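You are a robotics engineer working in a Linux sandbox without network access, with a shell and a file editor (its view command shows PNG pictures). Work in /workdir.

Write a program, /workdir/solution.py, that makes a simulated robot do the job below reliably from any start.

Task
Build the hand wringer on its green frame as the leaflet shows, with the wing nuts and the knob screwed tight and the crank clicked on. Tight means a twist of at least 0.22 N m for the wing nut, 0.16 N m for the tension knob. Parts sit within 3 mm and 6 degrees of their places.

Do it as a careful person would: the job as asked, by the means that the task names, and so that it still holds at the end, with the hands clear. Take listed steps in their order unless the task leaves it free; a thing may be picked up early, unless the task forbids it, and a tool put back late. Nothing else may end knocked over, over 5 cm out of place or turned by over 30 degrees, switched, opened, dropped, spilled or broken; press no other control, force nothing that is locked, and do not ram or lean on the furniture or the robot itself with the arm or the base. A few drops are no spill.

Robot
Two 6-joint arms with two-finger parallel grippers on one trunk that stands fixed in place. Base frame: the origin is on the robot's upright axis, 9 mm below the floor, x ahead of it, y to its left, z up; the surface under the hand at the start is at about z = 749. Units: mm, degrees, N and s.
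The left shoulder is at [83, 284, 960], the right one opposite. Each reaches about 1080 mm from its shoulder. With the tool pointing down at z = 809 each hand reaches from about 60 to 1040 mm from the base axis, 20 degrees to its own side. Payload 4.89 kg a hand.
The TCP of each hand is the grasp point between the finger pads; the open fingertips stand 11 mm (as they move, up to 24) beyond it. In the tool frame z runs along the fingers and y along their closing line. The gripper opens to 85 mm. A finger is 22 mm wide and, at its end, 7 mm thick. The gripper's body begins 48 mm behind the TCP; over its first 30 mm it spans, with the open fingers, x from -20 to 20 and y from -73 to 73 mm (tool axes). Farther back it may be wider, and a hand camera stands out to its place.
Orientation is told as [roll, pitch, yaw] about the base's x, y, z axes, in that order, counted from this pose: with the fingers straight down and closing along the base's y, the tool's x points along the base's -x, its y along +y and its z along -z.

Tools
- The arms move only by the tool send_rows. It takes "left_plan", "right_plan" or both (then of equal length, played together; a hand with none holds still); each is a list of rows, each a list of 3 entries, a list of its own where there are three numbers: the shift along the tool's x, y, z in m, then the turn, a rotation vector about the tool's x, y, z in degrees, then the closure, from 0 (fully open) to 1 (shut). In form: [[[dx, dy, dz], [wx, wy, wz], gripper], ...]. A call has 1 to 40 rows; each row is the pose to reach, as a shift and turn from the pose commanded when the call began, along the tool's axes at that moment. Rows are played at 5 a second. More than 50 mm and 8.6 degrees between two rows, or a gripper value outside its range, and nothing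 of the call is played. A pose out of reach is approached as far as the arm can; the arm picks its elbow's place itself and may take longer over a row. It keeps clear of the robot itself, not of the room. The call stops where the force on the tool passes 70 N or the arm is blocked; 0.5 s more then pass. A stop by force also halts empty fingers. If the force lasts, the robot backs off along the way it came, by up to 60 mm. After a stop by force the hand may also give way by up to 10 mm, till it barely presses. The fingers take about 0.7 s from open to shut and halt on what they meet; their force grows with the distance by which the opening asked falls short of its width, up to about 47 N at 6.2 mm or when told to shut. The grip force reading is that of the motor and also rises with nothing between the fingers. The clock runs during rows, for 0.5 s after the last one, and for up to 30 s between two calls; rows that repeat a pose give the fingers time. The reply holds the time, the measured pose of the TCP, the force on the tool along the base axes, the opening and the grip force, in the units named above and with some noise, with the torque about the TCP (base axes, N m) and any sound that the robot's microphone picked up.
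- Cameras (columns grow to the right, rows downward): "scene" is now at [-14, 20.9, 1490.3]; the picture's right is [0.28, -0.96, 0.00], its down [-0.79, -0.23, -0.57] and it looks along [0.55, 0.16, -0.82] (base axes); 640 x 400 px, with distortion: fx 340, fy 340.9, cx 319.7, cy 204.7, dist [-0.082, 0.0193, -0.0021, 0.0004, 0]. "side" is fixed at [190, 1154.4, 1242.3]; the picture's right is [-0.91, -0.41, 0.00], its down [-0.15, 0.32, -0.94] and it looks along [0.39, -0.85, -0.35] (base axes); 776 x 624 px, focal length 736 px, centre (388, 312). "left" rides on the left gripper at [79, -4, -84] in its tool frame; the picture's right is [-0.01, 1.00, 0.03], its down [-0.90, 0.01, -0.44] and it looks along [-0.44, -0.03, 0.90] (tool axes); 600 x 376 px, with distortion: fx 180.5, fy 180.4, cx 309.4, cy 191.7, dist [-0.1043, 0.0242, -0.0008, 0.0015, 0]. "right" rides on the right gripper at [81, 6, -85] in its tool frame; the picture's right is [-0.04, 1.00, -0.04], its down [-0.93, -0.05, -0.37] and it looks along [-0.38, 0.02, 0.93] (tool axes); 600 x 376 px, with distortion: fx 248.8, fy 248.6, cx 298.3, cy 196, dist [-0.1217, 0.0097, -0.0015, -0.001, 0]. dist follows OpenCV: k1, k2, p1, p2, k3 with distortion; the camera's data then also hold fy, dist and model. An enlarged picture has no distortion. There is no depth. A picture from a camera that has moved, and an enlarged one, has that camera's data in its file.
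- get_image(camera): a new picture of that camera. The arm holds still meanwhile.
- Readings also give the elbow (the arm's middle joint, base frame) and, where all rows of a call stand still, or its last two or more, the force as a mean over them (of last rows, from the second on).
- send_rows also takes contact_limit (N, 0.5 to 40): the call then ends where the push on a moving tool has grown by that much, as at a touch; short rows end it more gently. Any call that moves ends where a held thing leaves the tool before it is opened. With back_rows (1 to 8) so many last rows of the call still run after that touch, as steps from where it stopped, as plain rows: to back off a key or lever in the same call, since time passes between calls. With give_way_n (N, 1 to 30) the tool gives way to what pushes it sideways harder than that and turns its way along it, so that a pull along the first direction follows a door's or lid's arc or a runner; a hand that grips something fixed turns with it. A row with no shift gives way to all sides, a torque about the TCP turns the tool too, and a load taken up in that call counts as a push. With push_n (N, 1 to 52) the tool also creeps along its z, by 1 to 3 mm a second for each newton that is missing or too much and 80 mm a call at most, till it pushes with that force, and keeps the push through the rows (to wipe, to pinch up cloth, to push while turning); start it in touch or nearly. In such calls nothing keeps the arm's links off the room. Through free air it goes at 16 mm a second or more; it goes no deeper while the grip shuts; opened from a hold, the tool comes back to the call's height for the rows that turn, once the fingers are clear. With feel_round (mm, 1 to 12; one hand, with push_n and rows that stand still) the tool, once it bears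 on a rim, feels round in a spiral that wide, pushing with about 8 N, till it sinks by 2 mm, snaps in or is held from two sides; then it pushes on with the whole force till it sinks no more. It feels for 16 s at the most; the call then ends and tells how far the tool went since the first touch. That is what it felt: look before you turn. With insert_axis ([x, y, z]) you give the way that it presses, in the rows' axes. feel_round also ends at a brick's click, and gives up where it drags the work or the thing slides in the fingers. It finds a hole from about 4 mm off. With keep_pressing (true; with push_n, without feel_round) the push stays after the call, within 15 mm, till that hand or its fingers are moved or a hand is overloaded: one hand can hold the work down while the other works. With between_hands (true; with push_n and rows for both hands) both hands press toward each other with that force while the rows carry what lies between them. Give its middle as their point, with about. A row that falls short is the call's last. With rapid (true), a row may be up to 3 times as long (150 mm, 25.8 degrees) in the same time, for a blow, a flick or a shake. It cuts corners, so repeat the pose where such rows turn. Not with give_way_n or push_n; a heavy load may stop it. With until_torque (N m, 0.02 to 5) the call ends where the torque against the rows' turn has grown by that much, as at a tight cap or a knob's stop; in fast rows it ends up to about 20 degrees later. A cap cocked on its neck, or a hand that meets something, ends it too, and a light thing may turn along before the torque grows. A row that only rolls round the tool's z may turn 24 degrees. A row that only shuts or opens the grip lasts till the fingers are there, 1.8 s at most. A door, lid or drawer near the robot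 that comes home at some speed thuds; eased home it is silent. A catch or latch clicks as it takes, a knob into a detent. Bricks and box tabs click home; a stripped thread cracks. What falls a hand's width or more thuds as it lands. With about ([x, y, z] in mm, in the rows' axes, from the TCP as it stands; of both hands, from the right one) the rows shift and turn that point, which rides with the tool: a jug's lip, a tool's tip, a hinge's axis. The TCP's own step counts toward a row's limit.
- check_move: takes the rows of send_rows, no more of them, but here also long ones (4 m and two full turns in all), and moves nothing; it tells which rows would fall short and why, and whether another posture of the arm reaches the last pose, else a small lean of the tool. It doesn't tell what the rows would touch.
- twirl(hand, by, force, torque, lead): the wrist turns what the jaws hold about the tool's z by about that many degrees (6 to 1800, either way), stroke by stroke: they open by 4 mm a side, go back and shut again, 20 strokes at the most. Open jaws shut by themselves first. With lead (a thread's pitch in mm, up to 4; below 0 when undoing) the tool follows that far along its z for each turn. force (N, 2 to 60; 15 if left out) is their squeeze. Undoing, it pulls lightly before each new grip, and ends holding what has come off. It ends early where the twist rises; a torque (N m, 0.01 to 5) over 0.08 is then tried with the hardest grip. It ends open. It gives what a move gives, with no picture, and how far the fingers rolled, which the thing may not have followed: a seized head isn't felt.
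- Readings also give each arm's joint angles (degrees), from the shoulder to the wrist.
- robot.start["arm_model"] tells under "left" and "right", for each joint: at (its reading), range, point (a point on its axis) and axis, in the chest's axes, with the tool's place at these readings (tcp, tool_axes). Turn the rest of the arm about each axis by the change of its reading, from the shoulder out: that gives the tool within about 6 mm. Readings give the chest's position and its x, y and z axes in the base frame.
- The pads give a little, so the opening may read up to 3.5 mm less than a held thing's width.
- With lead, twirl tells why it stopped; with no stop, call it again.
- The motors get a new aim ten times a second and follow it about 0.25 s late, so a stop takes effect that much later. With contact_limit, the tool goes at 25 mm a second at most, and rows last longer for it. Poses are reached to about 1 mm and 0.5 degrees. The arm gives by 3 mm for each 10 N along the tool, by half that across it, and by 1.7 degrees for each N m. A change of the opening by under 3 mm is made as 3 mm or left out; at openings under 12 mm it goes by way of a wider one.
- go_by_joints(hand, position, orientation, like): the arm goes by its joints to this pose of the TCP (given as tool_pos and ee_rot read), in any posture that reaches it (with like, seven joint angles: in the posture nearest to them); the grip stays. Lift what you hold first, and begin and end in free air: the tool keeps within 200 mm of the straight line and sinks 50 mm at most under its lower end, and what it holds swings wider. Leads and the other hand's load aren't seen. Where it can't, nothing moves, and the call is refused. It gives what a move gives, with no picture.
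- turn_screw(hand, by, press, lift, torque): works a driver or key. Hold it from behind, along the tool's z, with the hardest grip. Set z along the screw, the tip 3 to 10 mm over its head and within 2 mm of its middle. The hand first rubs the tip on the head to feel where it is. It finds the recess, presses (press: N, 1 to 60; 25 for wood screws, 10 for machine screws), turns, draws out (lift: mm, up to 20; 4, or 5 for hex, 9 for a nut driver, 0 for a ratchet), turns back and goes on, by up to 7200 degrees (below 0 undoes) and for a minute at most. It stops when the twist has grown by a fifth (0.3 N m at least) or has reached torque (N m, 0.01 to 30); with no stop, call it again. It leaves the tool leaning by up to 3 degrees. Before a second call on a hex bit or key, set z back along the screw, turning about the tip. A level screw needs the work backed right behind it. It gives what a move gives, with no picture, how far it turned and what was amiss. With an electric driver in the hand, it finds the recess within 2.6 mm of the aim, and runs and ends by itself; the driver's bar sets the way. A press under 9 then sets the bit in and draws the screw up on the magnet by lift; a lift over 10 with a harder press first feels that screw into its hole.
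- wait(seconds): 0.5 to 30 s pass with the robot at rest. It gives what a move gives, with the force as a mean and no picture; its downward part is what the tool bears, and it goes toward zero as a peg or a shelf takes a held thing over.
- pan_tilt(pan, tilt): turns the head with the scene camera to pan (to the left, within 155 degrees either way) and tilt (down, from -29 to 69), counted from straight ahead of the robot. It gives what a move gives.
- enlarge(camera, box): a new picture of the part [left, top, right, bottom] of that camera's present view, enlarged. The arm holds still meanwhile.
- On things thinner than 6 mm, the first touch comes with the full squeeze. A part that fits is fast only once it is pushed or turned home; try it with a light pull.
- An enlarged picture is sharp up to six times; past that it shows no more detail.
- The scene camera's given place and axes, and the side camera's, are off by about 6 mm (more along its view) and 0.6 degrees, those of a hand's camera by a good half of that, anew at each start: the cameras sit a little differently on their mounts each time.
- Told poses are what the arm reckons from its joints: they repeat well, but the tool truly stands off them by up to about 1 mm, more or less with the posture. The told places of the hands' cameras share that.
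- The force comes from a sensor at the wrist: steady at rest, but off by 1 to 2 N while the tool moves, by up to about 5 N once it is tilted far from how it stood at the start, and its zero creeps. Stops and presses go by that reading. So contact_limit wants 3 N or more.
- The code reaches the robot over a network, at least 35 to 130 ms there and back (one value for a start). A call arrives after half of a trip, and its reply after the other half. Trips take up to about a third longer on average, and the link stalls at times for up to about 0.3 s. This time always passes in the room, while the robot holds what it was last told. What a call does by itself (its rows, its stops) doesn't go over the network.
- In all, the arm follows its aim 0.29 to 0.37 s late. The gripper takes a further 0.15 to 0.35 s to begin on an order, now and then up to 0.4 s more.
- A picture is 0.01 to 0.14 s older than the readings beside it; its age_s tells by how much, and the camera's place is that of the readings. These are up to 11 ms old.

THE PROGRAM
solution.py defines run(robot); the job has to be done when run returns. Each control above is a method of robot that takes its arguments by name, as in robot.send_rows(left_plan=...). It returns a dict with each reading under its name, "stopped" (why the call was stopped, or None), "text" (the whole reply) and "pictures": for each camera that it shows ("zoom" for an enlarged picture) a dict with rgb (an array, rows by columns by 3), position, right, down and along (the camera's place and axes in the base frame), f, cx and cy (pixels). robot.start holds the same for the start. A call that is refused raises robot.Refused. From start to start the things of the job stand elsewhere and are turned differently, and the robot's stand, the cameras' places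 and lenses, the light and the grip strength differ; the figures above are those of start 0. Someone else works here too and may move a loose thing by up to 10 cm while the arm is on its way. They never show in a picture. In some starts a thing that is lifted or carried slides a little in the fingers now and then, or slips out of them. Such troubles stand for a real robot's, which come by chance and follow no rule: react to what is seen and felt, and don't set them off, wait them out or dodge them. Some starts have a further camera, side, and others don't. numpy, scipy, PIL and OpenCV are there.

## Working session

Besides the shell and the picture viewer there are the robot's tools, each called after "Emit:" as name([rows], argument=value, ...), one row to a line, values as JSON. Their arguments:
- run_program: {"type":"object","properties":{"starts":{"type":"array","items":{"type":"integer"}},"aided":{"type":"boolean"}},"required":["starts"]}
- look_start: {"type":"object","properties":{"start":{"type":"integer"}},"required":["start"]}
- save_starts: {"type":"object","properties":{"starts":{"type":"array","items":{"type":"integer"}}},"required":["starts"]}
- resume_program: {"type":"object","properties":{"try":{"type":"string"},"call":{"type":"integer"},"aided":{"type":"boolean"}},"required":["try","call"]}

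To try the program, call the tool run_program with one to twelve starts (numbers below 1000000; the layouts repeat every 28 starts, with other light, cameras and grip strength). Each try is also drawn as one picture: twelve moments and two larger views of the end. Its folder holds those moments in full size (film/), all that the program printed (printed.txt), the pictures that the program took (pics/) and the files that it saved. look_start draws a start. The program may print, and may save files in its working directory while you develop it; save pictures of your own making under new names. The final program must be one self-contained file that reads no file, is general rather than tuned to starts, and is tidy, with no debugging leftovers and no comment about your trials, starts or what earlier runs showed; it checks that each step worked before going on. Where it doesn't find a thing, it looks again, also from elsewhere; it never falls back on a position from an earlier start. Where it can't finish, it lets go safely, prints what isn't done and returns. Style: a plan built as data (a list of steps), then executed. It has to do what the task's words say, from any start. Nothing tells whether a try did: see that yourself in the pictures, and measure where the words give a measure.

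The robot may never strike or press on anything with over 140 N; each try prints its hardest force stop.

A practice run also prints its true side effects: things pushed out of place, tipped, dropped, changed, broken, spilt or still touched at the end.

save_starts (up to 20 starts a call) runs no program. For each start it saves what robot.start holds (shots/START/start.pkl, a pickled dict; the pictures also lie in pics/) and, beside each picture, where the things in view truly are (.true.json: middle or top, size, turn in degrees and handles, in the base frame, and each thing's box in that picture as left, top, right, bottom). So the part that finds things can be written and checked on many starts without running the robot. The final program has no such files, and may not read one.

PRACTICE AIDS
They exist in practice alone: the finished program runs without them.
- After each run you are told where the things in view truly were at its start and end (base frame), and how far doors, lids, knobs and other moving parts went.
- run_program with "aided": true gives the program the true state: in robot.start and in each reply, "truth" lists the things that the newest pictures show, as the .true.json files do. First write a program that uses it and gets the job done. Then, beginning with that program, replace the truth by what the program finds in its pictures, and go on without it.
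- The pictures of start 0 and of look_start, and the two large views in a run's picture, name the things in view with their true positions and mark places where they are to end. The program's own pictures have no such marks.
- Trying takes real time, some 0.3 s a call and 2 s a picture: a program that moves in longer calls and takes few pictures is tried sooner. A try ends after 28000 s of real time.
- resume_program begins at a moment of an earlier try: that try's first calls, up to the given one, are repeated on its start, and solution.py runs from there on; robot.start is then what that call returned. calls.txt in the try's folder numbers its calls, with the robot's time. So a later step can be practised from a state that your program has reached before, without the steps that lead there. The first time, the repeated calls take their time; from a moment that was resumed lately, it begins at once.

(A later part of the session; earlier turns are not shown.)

```bash
cd /workdir/dev; cat p6_hand.py x_dev.py
```

```text
# ---------------------------------------------------------------- taking, turning over and setting down

MOST_LEAN = 56.0


@dataclass
class Way:
    """A way to hold a part, and where it is then brought."""
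    cost: float
    arm: Arm
    grasp: Grasp
    goal: np.ndarray = None      # the pose to which the part is first carried
    seat: np.ndarray = None      # in the frame's axes
    release: float = 0.0         # how far above the seat the hand must let go


def strain(arm, tool):
    """How awkward the pose is for the arm."""
    posture = -tool[2, 2] > math.cos(math.radians(MOST_LEAN)) and arm.posture(tool)
    if not posture or abs(posture[1]) > 168 \
            or any(np.linalg.norm(backed(tool, arm.hand)[:2, 3] - point[:2]) < 50 for point in arm.barred):
        return math.inf
    return max(0, -arm.side * posture[0] - 20) / 30 + abs(posture[1]) / 90 + 3 * (1 + tool[2, 2])


def tool_for(kind, pose, grasp):
    """The tool's pose for a grasp of a lying thing. The fingers close level, however a round thing has rolled."""
    if kind.round and abs(pose[2, 2]) < 0.5:
        return pose @ turn(z=wrap(heading(pose[2]) + 90 - heading(grasp.pose[:3, 1]), 180)) @ grasp.pose
    return pose @ grasp.pose


def on_a_wing(thing):
    """Whether the thing is a nut that has rolled onto one wing, whose tip then offers but a slight hold."""
    return thing.kind is NUT and abs(thing.pose[2, 0]) > 0.12


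@functools.lru_cache(None)
def fits_round(kind, grasp):
    """Whether the open hand goes round the part without touching it."""
    return all(distance(gripper(round(grasp.opening)), backed(grasp.pose, k), kind.shape, UPRIGHT, 2) > 1.5 for k in (0, 15, 30))


class Handler(Surveyor):
    def hover(self, arm, thing, tool, gap, margin):
        """The pose behind this one from which the hand looks at the thing and comes at it; None if there is no room."""
        lengths = (0, 15, 30, 45, 60, 75, 90) + (125, 160) * bool(thing.kind.shape.radius > 70)
        free = list(itertools.takewhile(lambda T: self.is_clear(arm, [T], gap, margin, skip=[thing], floor=False),
                                        (backed(tool, length) for length in lengths)))
        return free[-1] if len(free) > 4 else None

    def can_take(self, arm, thing, pose, grasp, margin=2.5):
        """Whether the hand has room to take the thing, or to set it down, at this pose with this grasp."""
        tool, load = tool_for(thing.kind, pose, grasp), Load(thing, grasp, inv(grasp.pose))
        return (apply(tool, gripper(round(grasp.width)).corners)[:, 2].min() > self.table + margin - 1.25
                and fits_round(thing.kind, grasp) and self.hover(arm, thing, tool, grasp.opening, margin) is not None
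                and self.is_clear(arm, [lifted(tool, h) for h in (20, 45)], grasp.width, margin - 1.5, load=load))

    def takes(self, thing, pose, ways):
        """Those ways in which the thing can be taken, the best first, each with the twin pose that it applies to."""
        rated = [(way.cost + strain(way.arm, tool_for(thing.kind, pose @ twin, way.grasp)), way, pose @ twin)
                 for way, twin in itertools.product(ways, thing.kind.twins)]
        rated = [(cost + more, way, twin, grasp) for cost, way, twin in rated for more, grasp in ((0, way.grasp), (4, way.grasp.narrow))]
        for cost, way, twin, grasp in sorted(rated, key=lambda r: r[0]):
            if cost + way.cost < math.inf and self.can_take(way.arm, thing, twin, grasp):
                if way.goal is None or self.can_carry(way.arm, thing, way.goal, grasp, lifted(tool_for(thing.kind, twin, grasp), 45)):
                    yield replace(way, grasp=grasp), twin, cost
                else:
                    way.cost = math.inf

    def free_spots(self, thing, most=14):
        """Bare places on the table for setting the thing down, the roomy and near ones first."""
        low, high = self.area.min(0), self.area.max(0)
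        spots = np.array([(x, y) for x in np.arange(low[0], high[0], 20) for y in np.arange(low[1], high[1], 20)])
        sides = ConvexHull(self.area).equations
        radius = thing.kind.shape.radius
        inside = -(spots @ sides[:, :2].T + sides[:, 2]).max(1)
        others = np.vstack([apply(t.pose, t.kind.shape.skin[::2])[:, :2] for t in self.things if t is not thing])
        room = KDTree(others).query(spots)[0]
        detour = np.linalg.norm(spots - thing.centre[:2], axis=1) + np.linalg.norm(spots - self.frame.centre[:2], axis=1)
        worth = np.minimum(room, 110) - 0.08 * detour
        found = []
        for k in np.argsort(-worth):
            if inside[k] > 0.6 * radius and room[k] > min(radius + 10, 50) and len(found) < most \
                    and all(np.linalg.norm(spots[k] - spot) > 55 for spot in found):
                found.append(spots[k])
        return found

    def rests(self, thing, face):
        """Poses on this face in which the thing has room on the table."""
        for spot, yaw in itertools.product(self.free_spots(thing), range(0, 360, 30)):
            rest = shift(*spot, self.table) @ turn(z=yaw) @ face
            if all(distance(thing.kind.shape, rest, t.kind.shape, t.pose, 10) >= 10 for t in self.things if t is not thing):
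                yield rest

    def can_carry(self, arm, thing, goal, grasp, tool):
        """Whether the thing, held with this grasp, can be carried to the goal from this pose of the tool."""
        return self.route(arm, tool, goal @ grasp.pose, grasp.width, Load(thing, grasp, inv(grasp.pose))) is not None

    def can_put(self, arm, thing, rest, grasp, tool):
        return (strain(arm, rest @ grasp.pose) < math.inf and self.can_take(arm, thing, rest, grasp)
                and self.can_carry(arm, thing, lifted(rest, 25), grasp, tool))

    def relay(self, thing, suits):
        """How to set the thing down elsewhere, in a pose that suits, or else so that it lies free and nearer to upright:
        a way to take it now, the twin pose that this applies to and the new pose. None if there is no way."""
        kind = thing.kind
        choices = [Way(g.cost * 0.3, arm, g) for arm in self.arms for g in (*kind.holds, *kind.others)]
        halfway = [face for face in kind.faces[1:2] + kind.tumbled if 0.5 > thing.pose[2, 2] < face[2, 2] + 0.1]
        for face in kind.faces[:1] + sorted(halfway, key=lambda face: -round(face[2, 2], 2)):
            fit = [way for way in choices if -(face @ way.grasp.pose)[2, 2] > math.cos(math.radians(MOST_LEAN))
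                   and apply(face @ way.grasp.pose, gripper(round(way.grasp.width)).corners)[:, 2].min() > 1.25]
            firsts = list(itertools.islice(self.takes(thing, thing.pose, fit), 40))
            for rest in self.rests(thing, face) if firsts else ():
                if face is not kind.faces[0] or suits(rest):
                    for way, twin, _ in firsts:
                        if self.can_put(way.arm, thing, rest, way.grasp, lifted(tool_for(kind, twin, way.grasp), 45)):
                            return way, twin, rest
        return None

    def locate(self, arm, thing, reaches=(10, 7, 4, 3, 2, 1, 0.6)):
        """Measures a lying thing anew from where the hand is; returns whether it is there."""
        picture = arm.look(thing.corners)
        pose, support = refine_lying([picture], thing.kind, thing.pose, reaches, self.screens(picture, arm, thing), True)
        say(" locate", thing.kind.name, arm.name, support, six_of(inv(thing.pose) @ pose))
        case("locate", self, arm, picture, thing, thing.pose, pose)
        if support < 0.5:
            return False
        thing.pose = pose
        return True

    def pick(self, arm, thing, grasp):
        name = thing.kind.name
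        self.go(arm, self.hover(arm, thing, tool_for(thing.kind, thing.pose, grasp), grasp.opening, 2.5), grasp.opening)
        if not self.locate(arm, thing):
            thing.state = "lost"
            raise Trouble("the %s is not where it was" % name)
        if not self.can_take(arm, thing, thing.pose, grasp, 0.5):
            raise Trouble("the %s has to be taken in another way" % name)
        tool = tool_for(thing.kind, thing.pose, grasp)
        arm.move(backed(tool, 42))
        touched = arm.feel_to(tool, 7, 5)
        if not touched and on_a_wing(thing):
            arm.feel_to(lifted(tool, -7), 4, 1)
            arm.move(backed(arm.aim, fingertip(grasp.width) - fingertip(grasp.opening) + 0.5))
        if not touched:
            arm.set_gap(0)
        say(" grip", touched, arm.gap, grasp.width, six_of(inv(tool) @ arm.pose), arm.force)
        if touched or abs(arm.gap - grasp.width) > 4 or not self.locate(arm, thing, (3, 2, 1, 0.6)):
            thing.state = "lost"
            arm.set_gap(max(grasp.opening, arm.gap + 5))
            arm.move(backed(tool, 70), 20)
            raise Trouble("the fingers did not close on the " + name)
        arm.load, thing.state = Load(thing, grasp, inv(arm.pose) @ thing.pose, arm.gap), "held"
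        arm.move(lifted(arm.aim, 45), 15)

    def measure_load(self, arm, also=()):
        """Measures how the load lies in the fingers, where it may have sunk and swung; returns the picture,
        which also holds the other points."""
        load = arm.load
        shape = load.thing.kind.shape
        picture = arm.look(np.vstack([apply(arm.pose @ load.pose, shape.corners), *also]), 15)
        screens = self.screens(picture, arm)
        pads = shift(z=fingertip(arm.gap) - 6)
        ray, down = unit(pads[:3, 3] - arm.mount[:3, 3]), -arm.pose[2, :3]
        if load.thing.kind is SPRING:      # its coils show neither a slight tilt nor its distance well
            spread, tilts = (0.3, 0.3, 3, 0.05, 0.05, 0.05, 6), (0,)
        else:
            spread, tilts = (1 + 2 * abs(down[0]), 0.5, 4, 0.5, 20, 0.7, 1), np.arange(-45, 46, min(5, 170 / shape.radius))

        def held(x):
            return pads @ motion(x[:6]) @ inv(pads) @ load.pose

        def place(x, _):
            return inv(arm.mount) @ shift(*ray * x[6]) @ held(x)
        guesses = sorted((np.r_[down * sunk, 0, tilt, 0, 0] for sunk in (0, 3, 6, 9) for tilt in tilts),
                         key=lambda x: promise(picture, shape, place(x, picture), screens[-1:]))[-4:]
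        fits = [fit_edges([picture], shape, place, spread, (3, 2, 1, 0.6), screens, x) for x in [0] + guesses]
        fit = max(fits, key=lambda fit: fit.merit + 0.03 * (fit is fits[0]))
        fit = shaken(fit, [picture], shape, place, spread, screens)
        say(" in hand", [round(float(f.merit), 2) for f in fits + [fit]], fit.support, fit.x, truth(self, load.thing, arm.pose @ held(fit.x)))
        case("held", self, arm, picture, load.thing, picture.tool @ load.pose, picture.tool @ held(fit.x))
        if fit.support > 0.45:
            load.pose = held(fit.x)
        return picture

    def bring(self, arm, pose):
        """Carries the load to this pose; a long one is first checked well above it, as its ends may have swung."""
        load = arm.load
        radius = load.thing.kind.shape.radius
        if radius > 45 and self.is_clear(arm, [load.tool_at(lifted(pose, 0.6 * radius))], arm.gap, 2, load=load):
            self.go(arm, load.tool_at(lifted(pose, 0.6 * radius)))
            self.measure_load(arm)
        if not self.is_clear(arm, [load.tool_at(pose)], arm.gap, 0.5):
            raise Trouble("the %s has slid too far in the fingers" % load.thing.kind.name)
        self.go(arm, load.tool_at(pose))

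    def let_go(self, arm, state, back=50, ease=None):
        load, arm.load = arm.load, None
        load.thing.pose, load.thing.state = arm.pose @ load.pose, state
        arm.set_gap(load.gap + (ease or load.grasp.slack))
        say(" let go", arm.gap, arm.force, arm.reply.get("heard"))
        arm.move(backed(arm.aim, back), 15, settle=1)

    def set_down(self, arm, rest):
        load = arm.load
        self.bring(arm, lifted(rest, 25))
        self.measure_load(arm)
        arm.feel_to(load.tool_at(lifted(rest, 25)), 10, 5)
        if not arm.feel_to(load.tool_at(lifted(rest, 5)), 5, 5):
            arm.feel_to(load.tool_at(lifted(rest, -1.5)), 4, 1.5)
        say(" set down", six_of(inv(rest) @ arm.pose @ load.pose), arm.force)
        self.let_go(arm, "loose")
        load.thing.pose = rest

    def rearrange(self, things, ways):
        """Moves one of the things so that it can be taken in one of the ways, or else moves a part out of its way."""
        aims = [(thing, lambda rest, thing=thing: next(self.takes(thing, rest, ways), None)) for thing in things]
        neighbours = [(distance(other.kind.shape, other.pose, thing.kind.shape, thing.pose, 60), thing, other) for thing in things
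                      for other in self.things if other.state == "loose" and other is not thing and other.kind.others]
        aims += [(other, lambda rest, thing=thing: apart(rest, thing.pose)[0] > 200)
                 for gap, thing, other in sorted(neighbours, key=lambda n: n[0]) if gap < 60]
        for thing, suits in aims:
            move = self.relay(thing, suits)
            if move:
                way, thing.pose, rest = move
                say("relay", thing.kind.name, way.arm.name, way.grasp.width, way.grasp.slack, way.grasp.cost, rest[:3, 3], rest[2, :3])
                self.pick(way.arm, thing, way.grasp)
                self.set_down(way.arm, rest)
                if not self.locate(way.arm, thing):
                    self.things.remove(thing)
                    self.find_again(thing.kind, thing.centre)
                return
        for thing in things:
            thing.state = "lost"
        raise Trouble("there is no room to take the " + things[0].kind.name)

    def fetch(self, kind, ways):
        """Gets a part of this kind into a hand in one of the ways, and returns that way."""
        if not ways:
            raise Trouble("no hand gets to the place of the " + kind.name)
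        for _ in range(5):
            if not self.of(kind, "loose") and not self.find_again(kind, self.frame.centre):
                raise Trouble("no %s is in sight" % kind.name)
            direct = [(thing, *take) for thing in self.of(kind, "loose") if not on_a_wing(thing)
                      for take in itertools.islice(self.takes(thing, thing.pose, ways), 1)]
            if direct:
                thing, way, thing.pose, _ = min(direct, key=lambda d: d[3])
                self.pick(way.arm, thing, way.grasp)
                return way
            self.rearrange(self.of(kind, "loose"), ways)
        raise Trouble("the %s does not come to lie as it should" % kind.name)

    def free_hand(self, arm):
        """After some trouble: sets down what the hand still holds, and gets it clear of everything."""
        load, arm.load = arm.load, None
        arm.follow([arm.aim], 0 if load else None, settle=3)
        if load and arm.gap > 1.5:
            arm.load, load.gap, load.grasp, thing = load, arm.gap, Grasp(inv(load.pose), arm.gap), load.thing
            rests = itertools.chain([thing.pose] * (thing.kind is not NUT), self.rests(thing, thing.kind.faces[0]))
            self.set_down(arm, next((rest for rest in rests if self.can_put(arm, thing, rest, load.grasp, arm.aim)), thing.pose))
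            return
        if load:
            load.thing.pose, load.thing.state = arm.pose @ load.pose, "lost"
        elif arm.closure == 1 and arm.gap > 1.5:
            arm.set_gap(arm.gap + 12)
        if not self.is_clear(arm, [arm.aim], FULL_GAP, 8):
            arm.feel_to(backed(arm.aim, 50), 15, 5)

    def leave_load(self, arm):
        """Lowers what the hand still holds till something bears it, and lets go."""
        if arm.load:
            arm.feel_to(lifted(arm.aim, self.table - arm.aim[2, 3]), 5, 5)
            self.let_go(arm, "lost")

# ---- dev helpers
import pickle, os, time
from PIL import Image
np.set_printoptions(precision=2, suppress=True, linewidth=200)
import builtins
def say(*a):
    a=[round(float(v),2) if isinstance(v,(float,np.floating)) else v for v in a]
    if os.environ.get('OFFLINE'): builtins.print(*a)
    else:
        with open('log.txt','a') as f: builtins.print(*a,file=f)
def print(*a,**k):
    builtins.print(*a,**k)
    if not os.environ.get('OFFLINE'): say(*a)
def case(what,w,arm,p,thing,before,after):
    dbg(what+' '+thing.kind.name,p,[(thing.kind.shape,after)])
    with open('cases.pkl','ab') as f: pickle.dump(dict(what=what,n=w.robot._n,arm=arm.name,gap=arm.gap,cam=p.pose,tool=p.tool,kind=thing.kind.name,before=before,after=after,truth=w.robot._truth,things=[(t.kind.name,t.pose,t.state) for t in w.things if t is not thing]),f)
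def draw(p, items, scale=1, rot=True):
    im=cv2.resize(p.rgb,None,fx=scale,fy=scale,interpolation=cv2.INTER_CUBIC).copy()
    for shape,T in items:
        idx,uv,n,o=shown_edges(p,shape,inv(p.pose)@T,most=1500)
        for q,oo in zip(uv,o):
            q=(q+0.5)*scale-0.5
            cv2.circle(im,(int(q[0]*16),int(q[1]*16)),10,(255,0,255) if oo else (0,255,255),-1,cv2.LINE_AA,4)
    return np.ascontiguousarray(im[::-1,::-1] if rot else im)
_n=[0]
def dbg(name,p,items=()):
    Image.fromarray(draw(p,items,rot=p.tool is not None)).save(f'd{_n[0]:03d}_{name.replace(" ","_")}.jpg',quality=90)
T0=time.time()
class Counted:
    """counts calls and remembers the last truth"""
    def __init__(s,robot,n=0): s._r=robot; s._n=n; s.start=robot.start; s.Refused=robot.Refused; s._truth=None; s._clock=0
    def __getattr__(s,k):
        f=getattr(s._r,k)
        def call(**a):
            s._n+=1; _n[0]=s._n
            r=f(**a); s._clock=r.get('clock',s._clock)
            if r.get('truth') and k in ('enlarge','get_image'): s._truth=r['truth']
            if r.get('heard'): say('  HEARD',s._n,r['heard'])
            return r
        return call
def truth(w,thing,pose):
    """true middle minus the believed one (base axes), where the aid is on"""
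    T=getattr(w.robot,'_truth',None)
    if isinstance(T,dict): T=T.get('things')
    c=apply(pose,thing.kind.shape.corners); c=(c.min(0)+c.max(0))/2
    d=[np.array(t['centre'])-c for t in T or [] if t.get('name')==thing.kind.name and 'centre' in t]
    return 'TRUE%s'%min(d,key=np.linalg.norm).round(1) if d else ''
def surveyed(w):
    save_state(w,'cal')
    pickle.dump({'pics':KEPT,'things':[(t.kind.name,t.pose,t.state) for t in w.things]},open('sweep.pkl','wb'))
    say('SURVEY',w.robot._n,w.robot._clock,round(time.time()-T0),round(time.process_time()))
def save_state(w,name):
    st=dict(things=[(t.kind.name,t.pose,t.state) for t in w.things],arms=[(a.mount,a.told_mount,a.closure,None if a.load is None else (w.things.index(a.load.thing),a.load.grasp.pose,a.load.grasp.width,a.load.pose),dict(rgb=a.view.rgb,f=a.view.f[0],fy=a.view.f[1],cx=a.view.centre[0],cy=a.view.centre[1],dist=a.view.dist),a.aim,a.doubt) for a in w.arms],n=w.robot._n,area=w.area)
    pickle.dump(st,open(f'state_{name}.pkl','wb'))
def load_state(robot,path,start,cls=None):
    st=pickle.load(open(path,'rb')); robot=Counted(robot,st['n'])
    class Fake:
        def __getattr__(s,k): return getattr(robot,k)
    f=Fake(); f.start=pickle.load(open(f'/workdir/shots/{start}/start.pkl','rb'))
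    w=(cls or Builder)(f); w.robot=robot; w.area=st['area']
    K={k.name:k for k in globals().values() if isinstance(k,Kind)}
    w.things=[Thing(K[n],p,s) for n,p,s in st['things']]; w.frame=[t for t in w.things if t.kind is FRAME][0]
    rep=robot.wait(seconds=0.5)
    for a,(m,tm,c,l,v,aim,doubt) in zip(w.arms,st['arms']):
        a.robot=robot; a.mount,a.told_mount,a.closure=m,tm,c; a.read(rep); a.aim,a.doubt=aim,doubt
        a.view=Picture(v,np.eye(4))
        if l: a.load=Load(w.things[l[0]],Grasp(l[1],l[2]),l[3])
    return w
def side(w,pts,name,cam='side',margin=20,items=()):
    v=Picture(w.robot.get_image(camera=cam)['pictures'][cam]) if not hasattr(w,'_v'+cam) else getattr(w,'_v'+cam)
    setattr(w,'_v'+cam,v)
    dbg(name,Picture(enlarged(w.robot,cam,v,pts,margin)),items)
KEPT=[]
def pdict(p): return dict(rgb=p.rgb,f=p.f[0],fy=p.f[1],cx=p.centre[0],cy=p.centre[1],dist=p.dist,pose=p.pose,tool=p.tool)
def keep(cam,p,**more): KEPT.append(dict(pdict(p),cam=cam,**more))
def skipped(w,step):
    print('SKIPPED',step.kind.name); w.finish(); return True
```

```bash
cd /workdir/dev; cat p7_job.py; cat fake.py t_plan.py
```

```text
# ---------------------------------------------------------------- the fitting of the parts

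AROUND = tuple(shift(*turn(z=angle)[:3, 0] * radius) for radius, angles in ((1.2, (0, 180, 90, 270)), (2.2, range(30, 360, 60)))
               for angle in angles)
LENGTHWISE = (shift(y=2), shift(y=-2), shift(x=1.2), shift(x=-1.2), turn(z=0.8), turn(z=-0.8), shift(y=4), shift(y=-4))


@dataclass
class Step:
    kind: Kind
    seat: np.ndarray          # the part's place, in the frame's axes
    entry: float              # how far from its place it comes to its guides
    put: str = "lower"        # the skill that puts it on
    secure: str = None        # the skill that then makes it fast
    slide: float = 0.0        # how far it may be left to slide down its guides
    nudges: tuple = AROUND    # what to try where it catches on the way
    thread: float = 0.0       # how far above its place its thread begins
    twist: float = 0.0        # with which it is tight, N m


class Builder(Handler):
    def ways_down(self, step):
        """The ways to lower the part toward its seat, each with the height at which the hand must let go."""
        seat, ways = self.frame.pose @ step.seat, []
        for arm, grasp in itertools.product(self.arms, step.kind.holds):
            reached = None
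            for height in np.r_[step.entry + 60, np.arange(step.entry + 15, step.slide, -12), np.arange(step.slide, -1, -2)]:
                if not self.is_clear(arm, [lifted(seat, height) @ grasp.pose], grasp.opening, 2.0):
                    break
                reached = height
            if reached is not None and reached <= step.slide:
                cost = grasp.cost + reached / 7 + strain(arm, lifted(seat, reached) @ grasp.pose)
                ways.append(Way(cost, arm, grasp, lifted(seat, step.entry + 15), step.seat, reached))
        return ways

    def ways_along(self, kind, seats, path, ease=13):
        """The ways to hold the part in which it can be led along path(seat), each with the best seat for it."""
        ways = []
        for arm, grasp in itertools.product(self.arms, kind.holds):
            tools = [[self.frame.pose @ pose @ grasp.pose for pose in path(seat)] for seat in seats]
            costs = [max(strain(arm, tool) for tool in way) for way in tools]
            for k in np.argsort(costs):
                if costs[k] < math.inf and self.is_clear(arm, tools[k], grasp.width + ease, 2.0):
                    ways.append(Way(grasp.cost + costs[k], arm, grasp, tools[k][0] @ inv(grasp.pose), seats[k]))
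                    break
        return ways

    def sight(self, arm, points):
        """Measures the load and the frame in one picture; returns the frame's pose as this hand sees it."""
        picture = self.measure_load(arm, [points])
        screens = self.screens(picture, arm, self.frame) + [(arm.load.thing.kind.shape, picture.tool @ arm.load.pose)]
        pose, support = refine([picture], FRAME.shape, self.frame.pose, (1, 1, 0.7, 0.05, 0.05, 0.1), (2, 1, 0.6), screens)
        say(" guide", support, six_of(inv(self.frame.pose) @ pose))
        return pose if support > 0.4 else self.frame.pose

    def feed(self, arm, step, seat, end, near, back=Z):
        """Leads the load into its guides, from the entry toward the end (both are distances from the seat), till it
        meets something. Where that is not yet near, it is nudged and tried again. Returns the distance reached."""
        load, start = arm.load, step.entry + 4
        limit = 4.5 if load.thing.kind.shape.radius > 60 else 10

        def at(way):
            return load.tool_at(seat @ shift(*back * way) @ nudge)
        for nudge in (UPRIGHT, *step.nudges):
            ways = [start]
            while ways[-1] > end:
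                ways.append(max(end, ways[-1] - (5 if 30 < ways[-1] < step.entry - 10 else 1.8)))
            if not self.is_clear(arm, [at(way) for way in ways[::4] if way > near], arm.gap, -1.0):
                break
            arm.settle_at(at(start))
            touched = arm.follow([at(way) for way in ways[1:]], contact_limit=limit)
            reached = back @ (inv(seat) @ arm.pose @ load.pose)[:3, 3]
            say(" feed", touched, six_of(inv(seat) @ arm.pose @ load.pose), arm.force, arm.torque, arm.reply.get("heard"))
            if reached < near:
                return reached
            start = min(start, reached + 4)
            arm.move(at(start), 5)
            self.measure_load(arm)
        arm.move(shift(*seat[:3, :3] @ back * (step.entry + 15 - start)) @ arm.aim, 10)
        raise Trouble("the %s does not go in as it is held" % step.kind.name)

    def sits(self, arm, thing, seat):
        """Whether the hand's camera shows the thing in this place."""
        shape = thing.kind.shape
        picture = arm.look(apply(seat, shape.corners))
        screens = self.screens(picture, arm, thing)
        ray = unit(apply(seat, shape.centre) - picture.pose[:3, 3])
        pose, support = refine([picture], shape, seat, (1, 1, 0.3, 0.3, 0.3, 0.5), (2.5, 1.5, 1, 0.6), screens)
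        off = np.linalg.norm(np.cross(apply(pose - seat, shape.corners), ray), axis=1).max()
        say(" seated", support, off, six_of(inv(seat) @ pose), truth(self, thing, seat))
        case("seated", self, arm, picture, thing, seat, pose)
        if support < 0.6 or off > 3:
            return False
        thing.pose = seat
        return True

    def shows(self, arm, thing, step):
        return (self.stands if step.thread else self.sits)(arm, thing, self.frame.pose @ step.seat)

    def confirm(self, arm, thing, step):
        if not self.shows(arm, thing, step):
            thing.state = "lost"
            raise Trouble("the %s does not show in its place" % thing.kind.name)

    def lower(self, step):
        """Lowers a part into its guides, from above."""
        way = self.fetch(step.kind, self.ways_down(step))
        arm, load, seat = way.arm, way.arm.load, self.frame.pose @ step.seat
        say("==", step.kind.name, arm.name, way.grasp.cost, "release at", way.release)
        self.bring(arm, way.goal)
        mouth = apply(lifted(seat, step.entry - 15), step.kind.shape.corners)
        seen = self.sight(arm, mouth + np.sign(mouth - mouth.mean(0)) * 15) @ step.seat
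        reached = self.feed(arm, step, seen, way.release or -2, way.release + (10 if way.release else 2.2))
        self.let_go(arm, "fitted", max(50, step.entry + 20 - reached))
        self.confirm(arm, load.thing, step)

    def start(self, step):
        """Sets a nut or a screw on its thread, and turns it till the thread has caught."""
        def path(seat):
            return [lifted(seat, step.entry + 15)] + [lifted(seat, step.thread - 2) @ turn(z=-a) for a in (0, 25, 50)]
        way = self.fetch(step.kind, self.ways_along(step.kind, [step.seat @ spin for spin in spins(20)], path))
        arm, load = way.arm, way.arm.load
        say("==", step.kind.name, arm.name, way.grasp.cost, lean_and_yaw(self.frame.pose @ way.seat @ way.grasp.pose))
        self.bring(arm, way.goal)
        seat = self.sight(arm, apply(self.frame.pose @ step.seat, box(pm(40), pm(40), (-10, step.entry)))) @ way.seat
        reached = self.feed(arm, step, seat, step.thread - 5, step.thread + 3)
        arm.follow([load.tool_at(lifted(seat, reached - 1.5) @ turn(z=-angle)) for angle in range(0, 51, 5)])
        say(" turned", six_of(inv(seat) @ arm.pose @ load.pose), arm.force, arm.torque)
        self.let_go(arm, "fitted")

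    def stands(self, arm, thing, seat):
        """Whether the hand's camera shows the nut or screw on the thread over this seat; if so, its pose is measured."""
        shape = thing.kind.shape
        picture = arm.look(apply(seat, box(pm(20), pm(20), (shape.high[2] - 20, shape.high[2] + 8))))
        screens = self.screens(picture, arm, thing)
        guesses = sorted((lifted(seat, height) @ turn(z=angle) for height in range(0, 18, 3) for angle in range(0, 360 // len(thing.kind.twins), 10)),
                         key=lambda pose: promise(picture, shape, inv(picture.pose) @ pose, screens[-1:]))
        pose, support = max((refine([picture], shape, guess, (0.5, 0.5, 3, 0.1, 0.1, 8), (3, 2, 1, 0.6), screens) for guess in guesses[-4:]),
                            key=lambda fit: fit[1])
        say(" seen", support, six_of(inv(seat) @ pose), truth(self, thing, pose))
        case("gauge", self, arm, picture, thing, thing.pose, pose)
        if support < 0.5 or np.linalg.norm((pose - seat)[:2, 3]) > 4:
            return False
        thing.pose = pose
        return True

    def tighten(self, step, thing):
        """Turns a nut or a screw down, stroke by stroke, till the wrist feels well over the twist that it needs."""
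        kind, seat = step.kind, self.frame.pose @ step.seat
        grasp, period = kind.wrench, 360 / len(kind.twins)
        arm = min(self.arms, key=lambda arm: min(strain(arm, backed(seat @ spin @ grasp.pose, 50)) for spin in spins(30)))

        def first_grip():
            tools = [tool for tool in (thing.pose @ twin @ grasp.pose for twin in kind.twins) if strain(arm, tool) < math.inf]
            if not tools:
                raise Trouble("no hand gets over the " + kind.name)
            return max(tools, key=lambda tool: arm.posture(tool)[1])

        def height():
            return thing.pose[2, 3] - seat[2, 3]
        thing.pose = lifted(seat, height()) @ turn(z=heading((inv(seat) @ thing.pose)[:3, 0]))
        self.go(arm, backed(first_grip(), 45), grasp.opening)
        self.confirm(arm, thing, step)
        self.go(arm, backed(first_grip(), 25))
        if arm.feel_to(first_grip(), 7, 5):
            raise Trouble("the fingers do not get round the " + kind.name)
        def st(n): say(n,six_of(inv(seat)@arm.pose@inv(grasp.pose))[:3],'F',arm.force,'T',arm.torque[2]-rest,'gap',arm.gap,arm.spin)      # dev
        for stroke in range(20):
            rest, angle = arm.torque[2], arm.spin + 135
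            arm.set_gap(0)
            slow = height() - kind.pitch * angle / 360 < 1.5
            seated = arm.roll(angle, 6 if slow else 22.5, kind.pitch, until_torque=0.1)
            if seated or not stroke: st(" turn %d" % stroke)      # dev
            while seated and arm.torque[2] - rest < 1.55 * step.twist and arm.spin > -168:
                arm.roll(2)
                st(" more")      # dev
            tight = arm.torque[2] - rest >= 1.55 * step.twist
            thing.pose = arm.aim @ inv(grasp.pose)
            arm.set_gap(grasp.opening)
            if tight:
                break
            arm.roll(-period * ((168 - arm.spin) // period))
            if stroke % 4 == 1:
                self.confirm(arm, thing, step)
                arm.settle_at(lifted(arm.aim, (thing.pose @ grasp.pose - arm.aim)[2, 3]))
        arm.move(backed(arm.aim, 50), 15, settle=1)
        self.confirm(arm, thing, step)
        if not tight or height() > 3.5:
            raise Trouble("the %s is not screwed down" % kind.name)

    def hook_on(self, step):
        """Hooks a board onto its pegs aslant, as the rollers leave no room for the hand, and lets it sink flat."""
        def path(seat):
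            return lifted(seat, 8) @ shift(z=40), lifted(seat, 8), lifted(seat, -3)
        hooked = [lifted(step.seat, step.entry) @ turn(y=slant) for slant in range(18, 30, 2)]
        way = self.fetch(step.kind, self.ways_along(step.kind, hooked, path, 6))
        arm, load = way.arm, way.arm.load
        say("==", step.kind.name, arm.name, way.grasp.cost, round(math.degrees(math.acos(way.seat[2, 2]))))
        self.bring(arm, way.goal)
        seat = self.sight(arm, apply(self.frame.pose @ step.seat, step.kind.shape.corners)) @ way.seat
        arm.feel_to(load.tool_at(lifted(seat, 8)), 6, 5)
        arm.settle_at(load.tool_at(lifted(seat, 4)))
        touched = arm.feel_to(load.tool_at(lifted(seat, -5)), 4, 1)
        say(" touch", touched, (arm.pose @ load.pose - seat)[:3, 3] @ self.frame.pose[:3, :3], six_of(inv(seat) @ arm.pose @ load.pose)[3:], arm.force, arm.torque)
        self.let_go(arm, "fitted", 70, 6)
        if not self.shows(arm, load.thing, step):
            self.press_down(step, load.thing)

    def prod(self, thing, spots, push):
        """Brings a hand's shut fingertips 30 mm before one of the spots on the thing; returns the arm and the tool's pose there."""
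        turns = [turn(*unit(np.cross(-Z, push) + 0.001 * turn(z=way)[:3, 0]) * lean) @ turn(z=spin) @ DOWN if push[2] else
                 turn(*push * way) @ turn(*np.cross(-Z, push) * lean) @ turn(z=spin) @ DOWN
                 for way in ((0, 45, 90, 135, 180, 225, 270, 315) if push[2] else (0, -25, 25))
                 for lean in ((15, 30, 45) if push[2] else (35, 45, 52)) for spin in heading(self.frame.pose[:3, 0]) + np.array((90, -90))]
        tools = [(arm, shift(*spot) @ T @ shift(z=-fingertip(0))) for arm in self.arms for spot in spots for T in turns]
        for arm, tool in sorted(tools, key=lambda choice: strain(*choice)):
            if strain(arm, tool) < math.inf and self.is_clear(arm, [tool], 0, 3, skip=[thing]) \
                    and self.is_clear(arm, [shift(*push * -way) @ backed(tool, back) for way, back in ((18, 0), (30, 0), (30, 25), (30, 50))], 0, 2):
                arm.set_gap(0)
                self.go(arm, shift(*push * -30) @ tool)
                return arm, tool
        raise Trouble("no hand gets at the " + thing.kind.name)

    def press_down(self, step, thing):
        """Presses a board flat onto its brackets."""
        seat = self.frame.pose @ step.seat
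        arm, tool = self.prod(thing, apply(seat, [(-8, 0, 14), (-8, 30, 14), (-8, -30, 14)]), -Z)
        arm.feel_to(lifted(tool, -5), 8, 2)
        say(" pressed", apply(inv(seat) @ arm.pose, gripper(0).corners)[:, 2].min() - 12, arm.force, lean_and_yaw(tool))
        arm.move(lifted(tool, 30), 10)
        arm.move(backed(arm.aim, 50), 15, settle=1)
        self.confirm(arm, thing, step)

    def find_square(self, seat):
        """The pose of the grey roller's square end."""
        views = [(arm, tool) for arm in self.arms for tool in self.viewpoints(arm, seat[:3, 3], 200, (20, 35, 50))]
        for arm, tool in sorted(views, key=lambda v: apply(inv(seat) @ v[1], v[0].mount[:3, 3])[1] + 10 * strain(*v))[:3]:
            self.go(arm, tool, FULL_GAP)
            picture = arm.look(apply(seat, SQUARE.corners))
            screens = self.screens(picture, arm, self.of(GREY)[0])
            pose, support = max((refine([picture], SQUARE, seat @ turn(y=angle), (0.7, 1, 0.7, 0.1, 6, 0.1), (2, 1.2, 0.7, 0.4), screens, seat)
                                 for angle in range(-45, 45, 10)), key=lambda fit: fit[1])
            say(" square", support, six_of(inv(seat) @ pose))
            dbg("square", picture, [(SQUARE, pose)])
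            if support > 0.5:
                return pose
        raise Trouble("the roller's square does not show")

    def slide_on(self, step):
        """Slides the crank onto the square, whichever way that is turned."""
        square = inv(self.frame.pose) @ self.find_square(self.frame.pose @ step.seat)
        seats = [square @ turn(y=angle) for angle in range(0, 360, 90)]
        way = self.fetch(step.kind, self.ways_along(step.kind, seats, lambda seat: [seat @ shift(y=-y) for y in (40, 20, 0)]))
        say("==", step.kind.name, way.arm.name, way.grasp.cost, six_of(way.seat))
        self.bring(way.arm, way.goal)
        self.measure_load(way.arm)
        self.feed(way.arm, step, self.frame.pose @ way.seat, 0, 8, -Y)
        self.let_go(way.arm, "fitted")

    def press_on(self, step, thing):
        """Pushes on the crank's hub till it clicks, or till it has borne more than any click takes."""
        seat = self.frame.pose @ step.seat
        push = seat[:3, 1] * [1, 1, 0]
        arm, tool = self.prod(thing, apply(seat, [(0, -31, 0)]), push)
        arm.feel_to(tool, 5, 2)
        for _ in range(18):
            home = any(sound in str(arm.reply.get("heard")) for sound in ("snap", "click")) or -arm.force @ push > 52
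            if home or (arm.pose - tool)[:3, 3] @ push > 10:
                break
            arm.move(shift(*push * 1.8) @ arm.aim, settle=2)
        short = (tool - arm.pose)[:3, 3] @ push
        say(" pushed", home, short, arm.force, arm.reply.get("heard"))
        arm.move(shift(*push * -30) @ tool, 5)
        arm.move(backed(arm.aim, 50), 15, settle=1)
        dbg("pressed", arm.look(apply(seat, box(pm(70), (-80, 0), pm(70)))))
        if not home or short > 0.5:
            thing.state = "lost"
            raise Trouble("the crank did not click on")

    def is_at(self, thing, step, within=30):
        off = (thing.pose - self.frame.pose @ step.seat)[:3, 3]
        return thing.kind is step.kind and np.linalg.norm(off * [1, 1, 0.2]) < within and off[2] > -25

    def account_for(self, thing, step):
        """Looks for a thing that is not where it should be: in the step's place if it was near there, then on the table."""
        seat = self.frame.pose @ step.seat
        if self.is_at(thing, step, 80) and thing.kind is not CRANK:
            for arm in self.round_trip(replace(thing, pose=seat), 2, thing):
                if self.shows(arm, thing, step):
                    thing.state = "fitted"
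                    return
        self.things.remove(thing)
        if not self.find_again(thing.kind, thing.centre) and self.is_at(thing, step):
            print("The %s went onto the frame, but no picture bears out that it sits right." % thing.kind.name)
            self.things.append(Thing(thing.kind, thing.pose if step.secure else seat, "fitted"))

    def perform(self, step, tries=12):
        """Does one step; after trouble it looks how things now stand, and tries again. Returns whether it is done."""
        def placed():
            return [thing for thing in self.of(step.kind, "fitted") if self.is_at(thing, step)]
        troubles = []
        while len(troubles) < tries and not (troubles[-4:] == troubles[-1:] * 4 and troubles and "slipped" not in troubles[-1]):
            try:
                for arm in self.arms if troubles else ():
                    self.free_hand(arm)
                for thing in [thing for thing in self.things if thing.state == "lost"]:
                    self.account_for(thing, step)
                if not placed():
                    getattr(self, step.put)(step)
                for thing in placed() if step.secure else ():
                    getattr(self, step.secure)(step, thing)
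                if placed():
                    return True
            except (Trouble, self.robot.Refused) as trouble:
                print("Fitting the %s: %s." % (step.kind.name, trouble))
                troubles.append(str(trouble))
        return False

    def finish(self):
        """Sets down what is still held, and takes both hands away."""
        for action in (self.free_hand, self.leave_load, lambda arm: self.go(arm, None)):
            for arm in self.arms:
                try:
                    action(arm)
                except (Trouble, self.robot.Refused) as trouble:
                    print("Clearing the %s hand: %s." % (arm.name, trouble))


ENDS = (POST_Y, -POST_Y)
PLAN = [
    Step(PAN, shift(z=8), entry=76, nudges=LENGTHWISE),
    *[Step(PALE, shift(0, y, SLOT_FLOOR), entry=140, slide=84) for y in ENDS],
    Step(GREY, shift(z=GREY_AXIS), entry=126, nudges=LENGTHWISE),
    Step(WHITE, shift(z=WHITE_AXIS), entry=80.5, nudges=(turn(y=7), *LENGTHWISE, turn(y=-7))),
    *[Step(DARK, shift(0, y, 128.3), entry=70, slide=24) for y in ENDS],
    *[Step(SPRING, shift(0, y, 151), entry=47) for y in ENDS],
    Step(BAR, shift(z=BAR_TOP - 12), entry=19, nudges=LENGTHWISE),
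    Step(GUARD, shift(0, 133.3, 50), entry=106, nudges=(shift(y=1.2), shift(y=-1.2), *LENGTHWISE)),
    Step(BRIDGE, shift(z=POST_TOP), entry=29, nudges=(*AROUND[:4], turn(z=0.8), turn(z=-0.8), *AROUND[4:])),
    *[Step(NUT, shift(x, y, BRIDGE_TOP), entry=16.3, put="start", secure="tighten", thread=7.5, twist=0.22) for x, y in STUDS],
    Step(KNOB, shift(z=BAR_TOP), entry=27, put="start", secure="tighten", thread=6, twist=0.16),
    *[Step(BOARD, turn(z=side) @ shift(60, 0, 80), entry=11.3, put="hook_on") for side in (180, 0)],
    Step(CRANK, shift(0, -120.5, GREY_AXIS), entry=18.5, put="slide_on", secure="press_on",
         nudges=(*(turn(x=90) @ nudge @ turn(x=-90) for nudge in AROUND), turn(y=5), turn(y=-5)))]


def run(robot):
    robot = Counted(robot)      # dev
    builder, steps = Builder(robot), list(PLAN)
    try:
        builder.survey()
        surveyed(builder)      # dev
        while steps and (builder.perform(steps[0]) or skipped(builder, steps[0])):
            say("DONE", steps[0].kind.name, robot._n, robot._clock, round(time.time() - T0), round(time.process_time()))
            save_state(builder, len(steps))      # dev
            steps.pop(0)
    except (Trouble, robot.Refused) as trouble:
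        print("Looking round: %s." % trouble)
    builder.finish()
    print("Not fitted: %s." % ", ".join(step.kind.name for step in steps) if steps else "The wringer is built.")
# offline stand-in: perfect motion, no pictures; used to test planning only
class FakeRobot:
    Refused=type('Refused',(Exception,),{})
    def __init__(s,n):
        s.start=pickle.load(open(f'/workdir/shots/{n}/start.pkl','rb')); s.state=dict(s.start); s.rows=0; s.calls=0; s.w=None; s._n=0
        s.T={}
        for a in ('left','right'):
            T=shift(*s.start[a+'_tool_pos']); T[:3,:3]=Rotation.from_euler('xyz',s.start[a+'_ee_rot'],degrees=True).as_matrix()@DOWN[:3,:3]; s.T[a]=T
    def send_rows(s,left_plan=None,right_plan=None,**k):
        s.calls+=1
        for a,rows in (('left',left_plan),('right',right_plan)):
            if not rows: continue
            assert len(rows)<=40
            P=[np.eye(4)]+[motion(np.r_[np.array(r[0])*1000,r[1]]) for r in rows]
            for A,B in zip(P,P[1:]):
                d,an=apart(A,B); d6=six_of(inv(A)@B)
                assert d<=50.01 and (an<=8.6 or (d<.5 and an<=24 and np.linalg.norm(d6[3:5])<.3)),(d,an)
            s.rows+=len(rows); s.T[a]=s.T[a]@P[-1]
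            s.state[a+'_tool_pos']=list(s.T[a][:3,3]); s.state[a+'_ee_rot']=list(Rotation.from_matrix((s.T[a]@inv(DOWN))[:3,:3]).as_euler('xyz',degrees=True))
            s.state[a+'_finger_gap']=max(85*(1-rows[-1][2]),getattr(s,'width',0))
        s.state['stopped']='touch' if k.get('contact_limit') and getattr(s,'touch',0) else None
        return dict(s.state)
    def wait(s,**k): return dict(s.state)
def faked(cls):
    class F(cls):
        def locate(s,arm,thing,*a): return True
        def pick(s,arm,thing,grasp): s.robot.width=grasp.width; super().pick(arm,thing,grasp)
        def measure_load(s,arm,also=()): return type('P',(),{'tool':np.eye(4)})
        def sight(s,arm,points): return s.frame.pose
        def sits(s,*a): return True
        def let_go(s,*a): s.robot.width=0; super().let_go(*a)
        def square_pose(s,p,pose,*a): return pose,1
        def find_again(s,*a): return False
    return F
# offline planning test: python3 t_plan.py sweep.pkl...
exec(open('/workdir/dev/lib.py').read()); exec(open('/workdir/dev/fake.py').read())
_say=say; LOG=[]
def say(*a):
    if a[0]=='==': LOG.append('%s:%s%.0f'%(a[1].split()[0][:5],a[2][0],a[3])+('@%d'%a[5] if len(a)>5 and a[5] else '')+('/%d'%a[4] if 'board' in a[1] else ''))
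    if a[0]=='relay': LOG.append('(R%s)'%a[2][0])
def dbg(*a): pass
Arm.look=lambda *a: None
World.screens=lambda *a: []
def refine(v,s,pose,*a): return pose,1
KA={k.name:k for k in globals().values() if isinstance(k,Kind)}
def world(f):
    d=pickle.load(open(f,'rb')); r=FakeRobot(0); w=faked(Builder)(r)
    w.things=[Thing(KA[t[0]],t[1],t[2]) for t in d['things']]; w.frame=w.of(FRAME)[0]
    w.area=np.vstack([t.corners[:,:2] for t in w.things if t.kind is not LEAFLET]); return w
if __name__=='__main__':
  for f in sys.argv[1:]:
    w=world(f); LOG.clear(); t0=time.process_time()
    for step in PLAN:
        t=time.process_time()
        try:
            getattr(w,step.put)(step)
            if step.secure and step.secure!='tighten': getattr(w,step.secure)(step,[t for t in w.of(step.kind,'fitted') if w.is_at(t,step)][0])
        except (Trouble,ValueError,IndexError) as e:
            LOG.append('FAIL[%s: %s]'%(step.kind.name,e))
            for a in w.arms: a.load=None
        t=time.process_time()-t
        if t>8: LOG.append('cpu%d'%t)
    _say(f.split('/')[-2],[k.name for k in w.missing()],' '.join(LOG),'|',round(time.process_time()-t0),w.robot.rows)
```

```bash
cd /workdir/dev; grep -n "share_shown" -r . ../dev_bak_ctx6 | head; grep -n "def share_shown" -A32 ../dev_bak_ctx6/p7_job.py; cat lib.py sub.py pr.sh why.py plot.py build.sh
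```

```text
../dev_bak_ctx6/p7_job.py:279:            for arm, tool in sorted(views, key=lambda view: -self.share_shown(view[1] @ view[0].mount, thing, seat))[:6:3]:
../dev_bak_ctx6/p7_job.py:289:    def share_shown(self, camera, thing, pose):
289:    def share_shown(self, camera, thing, pose):
290-        points = apply(pose, thing.kind.shape.skin)
291-        for other in self.things:
292-            if other is not thing and len(points):
293-                points = points[~other.kind.shape.hides(apply(inv(other.pose), camera[:3, 3]), apply(inv(other.pose), points))]
294-        return len(points) / len(thing.kind.shape.skin)
295-
296-    def perform(self, step, tries=7):
297-        """Does one step; after trouble it looks how things now stand, and tries again. Returns whether it is done."""
298-        def placed():
299-            return [thing for thing in self.of(step.kind, "fitted") if self.is_at(thing, step)]
300-        for attempt in range(tries):
301-            try:
302-                for arm in self.arms if attempt else ():
303-                    self.free_hand(arm)
304-                for thing in [thing for thing in self.things if thing.state == "lost"]:
305-                    self.account_for(thing, step)
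306-                if not placed():
307-                    getattr(self, step.put)(step)
308-                for thing in placed() if step.secure else ():
309-                    getattr(self, step.secure)(step, thing)
310-                if placed():
311-                    return True
312-            except (Trouble, self.robot.Refused) as trouble:
313-                print("Fitting the %s: %s." % (step.kind.name, trouble))
314-        return False
315-
316-    def finish(self):
317-        """Sets down what is still held, and takes both hands away."""
318-        for action in (self.free_hand, self.leave_load, lambda arm: self.go(arm, None)):
319-            for arm in self.arms:
320-                try:
321-                    action(arm)
import glob,sys,json,os
os.environ["OFFLINE"]="1"
_src=''.join(open('/workdir/dev/'+f).read() for f in open('/workdir/dev/PARTS').read().split()+['x_dev.py'])
open('/tmp/_all.py','w').write(_src)
exec(compile(_src,'/tmp/_all.py','exec'))
K={k.name:k for k in LOOSE}
def pic(d):
    p=Picture({k:d[k] for k in ('rgb','f','fy','cx','cy','dist')},d['pose'],d['tool']); p.cam=d.get('cam'); return p
def truth_things(T):
    table=np.median([t['foot_top_z'][0] for t in T if 'roller' not in t['name']]); out=[]
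    for t in T:
        k=K[t['name']]; x,y,z=t['centre']
        yaw=t['yaw']+(0 if k in (GREY,WHITE,NUT,PALE,DARK) else 90)
        out.append(Thing(k,shift(x,y,table)@turn(z=yaw)@k.faces[k is NUT]))
    return table,out
def runpic(run,n,mounts):
    '''picture n of a run, with calibrated camera; mounts = [(mount,told_mount)]*2'''
    R=glob.glob(f'/workdir/runs/{run}')[0]; k=[int(l.split()[0]) for l in open(R+'/calls.txt') if l.split()[-1] in('enlarge','get_image')].index(n)
    f=[q for q in sorted(glob.glob(R+'/pics/*.png'),key=lambda q:int(q.split('/')[-1].split('_')[0])) if '/000_' not in q][k]; d=json.load(open(f[:-3]+'json')); d['rgb']=np.array(Image.open(f).convert('RGB'))
    return d
def calpic(run,n,state,hand=None):
    '''picture n of a run with its calibrated camera'''
    st=pickle.load(open(state,'rb')); d=runpic(run,n,None)
    m,tm=st['arms'][hand or 0][:2]; tool=camera_pose(d)@inv(tm)
    return Picture(d,tool@m,tool)
def crop(p,items,pts,size=300,pad=1.3):
    uv=p.project(pts); c=(uv.min(0)+uv.max(0))/2; h=np.ptp(uv,axis=0).max()/2*pad; s=size/(2*h)
    im=draw(p,items,s,False); M=np.float32([[1,0,size/2-(c[0]+.5)*s],[0,1,size/2-(c[1]+.5)*s]])
    return cv2.warpAffine(im,M,(size,size))[::-1,::-1]
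KA={k.name:k for k in list(globals().values()) if isinstance(k,Kind)}
def cases(run):
    f=open(f'/workdir/runs/{run}/cases.pkl','rb')
    while True:
        try: c=pickle.load(f)
        except EOFError: return
        c['run']=run; yield c
def casepic(c):
    p=Picture(runpic(c['run'],c['n'],None),c['cam'],c['tool'])
    return p,[(KA[n].shape,T) for n,T,s in c['things'] if s!='held']+[(gripper(round(min(max(c['gap'],0),85)),False),c['tool'])]
def sub(f,a,b):
    s=open(f).read(); assert s.count(a)==1,(f,s.count(a),a); open(f,'w').write(s.replace(a,b))
def cut(f,a,b,new):
    """replace from a up to (not including) b; b None = to the end"""
    s=open(f).read(); assert s.count(a)==1,(f,s.count(a),a); i=s.index(a); j=len(s) if b is None else s.index(b,i+1); open(f,'w').write(s[:i]+new+s[j:])
#!/bin/bash
cat /workdir/runs/$1*/log.txt | grep -v "MISS\|^lef" | sed 's/np.float64//g; s/array//g; s/  */ /g; s/\[ /[/g; s/ \]/]/g; s/stopped in row/row/; s/(left hand): //; s/(right hand): //' | cut -c1-170
def why(w,t,choices):
    import collections; C=collections.Counter()
    for a in choices:
      for tw in t.kind.twins:
        arm,g=a.arm,a.grasp; T=tool_for(t.kind,t.pose@tw,g)
        if strain(arm,T)==math.inf: continue
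        r=None
        if apply(T, gripper(round(g.width)).corners)[:, 2].min() < w.table + 1.25: r='floor'
        elif not fits_round(t.kind,g): r='fits'
        else:
            for k in (0,15,30,45,70,w.stand_off(t.kind)):
                U=backed(T,k); c=w.clearance(arm,U,g.opening,skip=[t],floor=False)
                if c is None: r='reach%d'%k; break
                if c<2.5:
                    h=[(o.kind.name) for o in w.things if o is not t and distance(gripper(round(g.opening)),U,o.kind.shape,o.pose,3)<2.5]
                    r='%s@%d %.0f'%(h[0] if h else 'links',k,c); break
        C[(arm.name,g.width,round(math.degrees(math.acos(min(1,-T[2,2])))),r)]+=1
    for k,v in C.items(): print(k,v)
def plot(w,f='/tmp/w.png',extra=()):
    im=np.full((800,1400,3),255,np.uint8); P=lambda p:np.c_[800-p[:,1],1000-p[:,0]].astype(np.int32)
    cv2.polylines(im,[cv2.convexHull(P(w.area))],True,(200,200,200))
    for t in list(w.things)+list(extra):
        for s in t.kind.shape.solids: cv2.polylines(im,[cv2.convexHull(P(apply(t.pose,s)))],True,(0,0,0) if t.state!='loose' else (200,0,0))
        if t.state=='loose': cv2.putText(im,t.kind.name.split()[-1],tuple(P(t.centre[None])[0].tolist()),0,.45,(0,0,255))
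    return im
#!/bin/bash
cd /workdir/dev
cat "$@" > ../solution.py
python3 -c "import ast;ast.parse(open('/workdir/solution.py').read())"
```

```bash
cd /workdir; ls runs/030_start32 runs/030_start32/pics | head -120; sed -n 1,80p runs/030_start32/log.txt | cut -c1-220
```

```text
runs/030_start32:
calls.txt
cases.pkl
d052_locate_drip_pan.jpg
d056_locate_drip_pan.jpg
film
film.png
log.txt
pics
printed.txt
solution.py
state_cal.pkl
sweep.pkl

runs/030_start32/pics:
000_left.json
000_left.png
000_right.json
000_right.png
000_scene.json
000_scene.png
000_side.json
000_side.png
005_scene.json
005_scene.png
009_zoom.json
009_zoom.png
012_zoom.json
012_zoom.png
015_zoom.json
015_zoom.png
017_zoom.json
017_zoom.png
023_zoom.json
023_zoom.png
025_zoom.json
025_zoom.png
028_zoom.json
028_zoom.png
030_zoom.json
030_zoom.png
033_zoom.json
033_zoom.png
035_zoom.json
035_zoom.png
039_zoom.json
039_zoom.png
042_zoom.json
042_zoom.png
044_zoom.json
044_zoom.png
047_zoom.json
047_zoom.png
051_zoom.json
051_zoom.png
054_zoom.json
054_zoom.png
058_zoom.json
058_zoom.png
060_zoom.json
060_zoom.png
063_zoom.json
063_zoom.png
065_zoom.json
065_zoom.png
068_zoom.json
068_zoom.png
072_zoom.json
072_zoom.png
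080_zoom.json
080_zoom.png
082_zoom.json
082_zoom.png
086_zoom.json
086_zoom.png
088_zoom.json
088_zoom.png
092_zoom.json
092_zoom.png
094_zoom.json
094_zoom.png
097_zoom.json
097_zoom.png
099_zoom.json
099_zoom.png
frame view left 0.79 0 [583.94 167.95 746.63  -0.15  -0.36  -1.  ]
frame view left 0.88 0 [583.27 167.35 747.57  -0.16  -0.08  -1.27]
frame view left 0.89 0 [581.05 173.53 747.65   0.32   0.2   -1.29]
frame view left 0.85 0 [578.8  172.1  746.9    0.25   0.34  -1.1 ]
frame view right 0.89 0 [577.23 177.02 745.55  -0.04   0.16  -1.44]
frame view right 0.85 0 [578.08 174.9  742.65   0.03   0.19  -1.44]
frame view right 0.9 0 [587.13 169.02 742.63   0.09  -0.12  -1.39]
frame view right 0.88 0 [587.05 165.39 744.34  -0.    -0.15  -1.42]
calibrated [-0.81 -1.57  1.16 -0.18 -0.22 -0.22 -0.42 -2.68 -5.81  0.08  0.17 -0.32] 0.23 [581.39 169.85 746.06   0.     0.    -1.08]
leaflet [(np.float64(0.64), array([ 712.78, -201.98,   -0.34]))]
survey [('pale bearing block', np.float64(0.45))] []
SURVEY 50 139.6 155 38
 locate drip pan left 0.96 [-0.31 -0.48 -0.01  0.02 -0.   -0.1 ]
 grip False 52.0 52 [ 0.3   0.37 -0.33  0.09  0.12  0.2 ] [-0.1  0.   0.4]
 locate drip pan left 0.76 [-0.77 -0.11  0.23 -0.02  0.   -0.02]
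== drip pan left 0.0 release at 0.0
  HEARD 58 thud
Fitting the drip pan: the drip pan slipped from the fingers.
found again drip pan 0.5 [813.45 -19.12 756.92] [-0. -0.  1.]
Fitting the drip pan: there is no room to take the drip pan.
Fitting the drip pan: there is no room to take the drip pan.
Fitting the drip pan: there is no room to take the drip pan.
Fitting the drip pan: there is no room to take the drip pan.
Fitting the drip pan: there is no room to take the drip pan.
Fitting the drip pan: there is no room to take the drip pan.
Not fitted: drip pan, pale bearing block, pale bearing block, grey roller, white roller, dark bearing block, dark bearing block, coil spring, coil spring, pressure bar, gear guard, top bridge, wing nut, wing nut, tension
```

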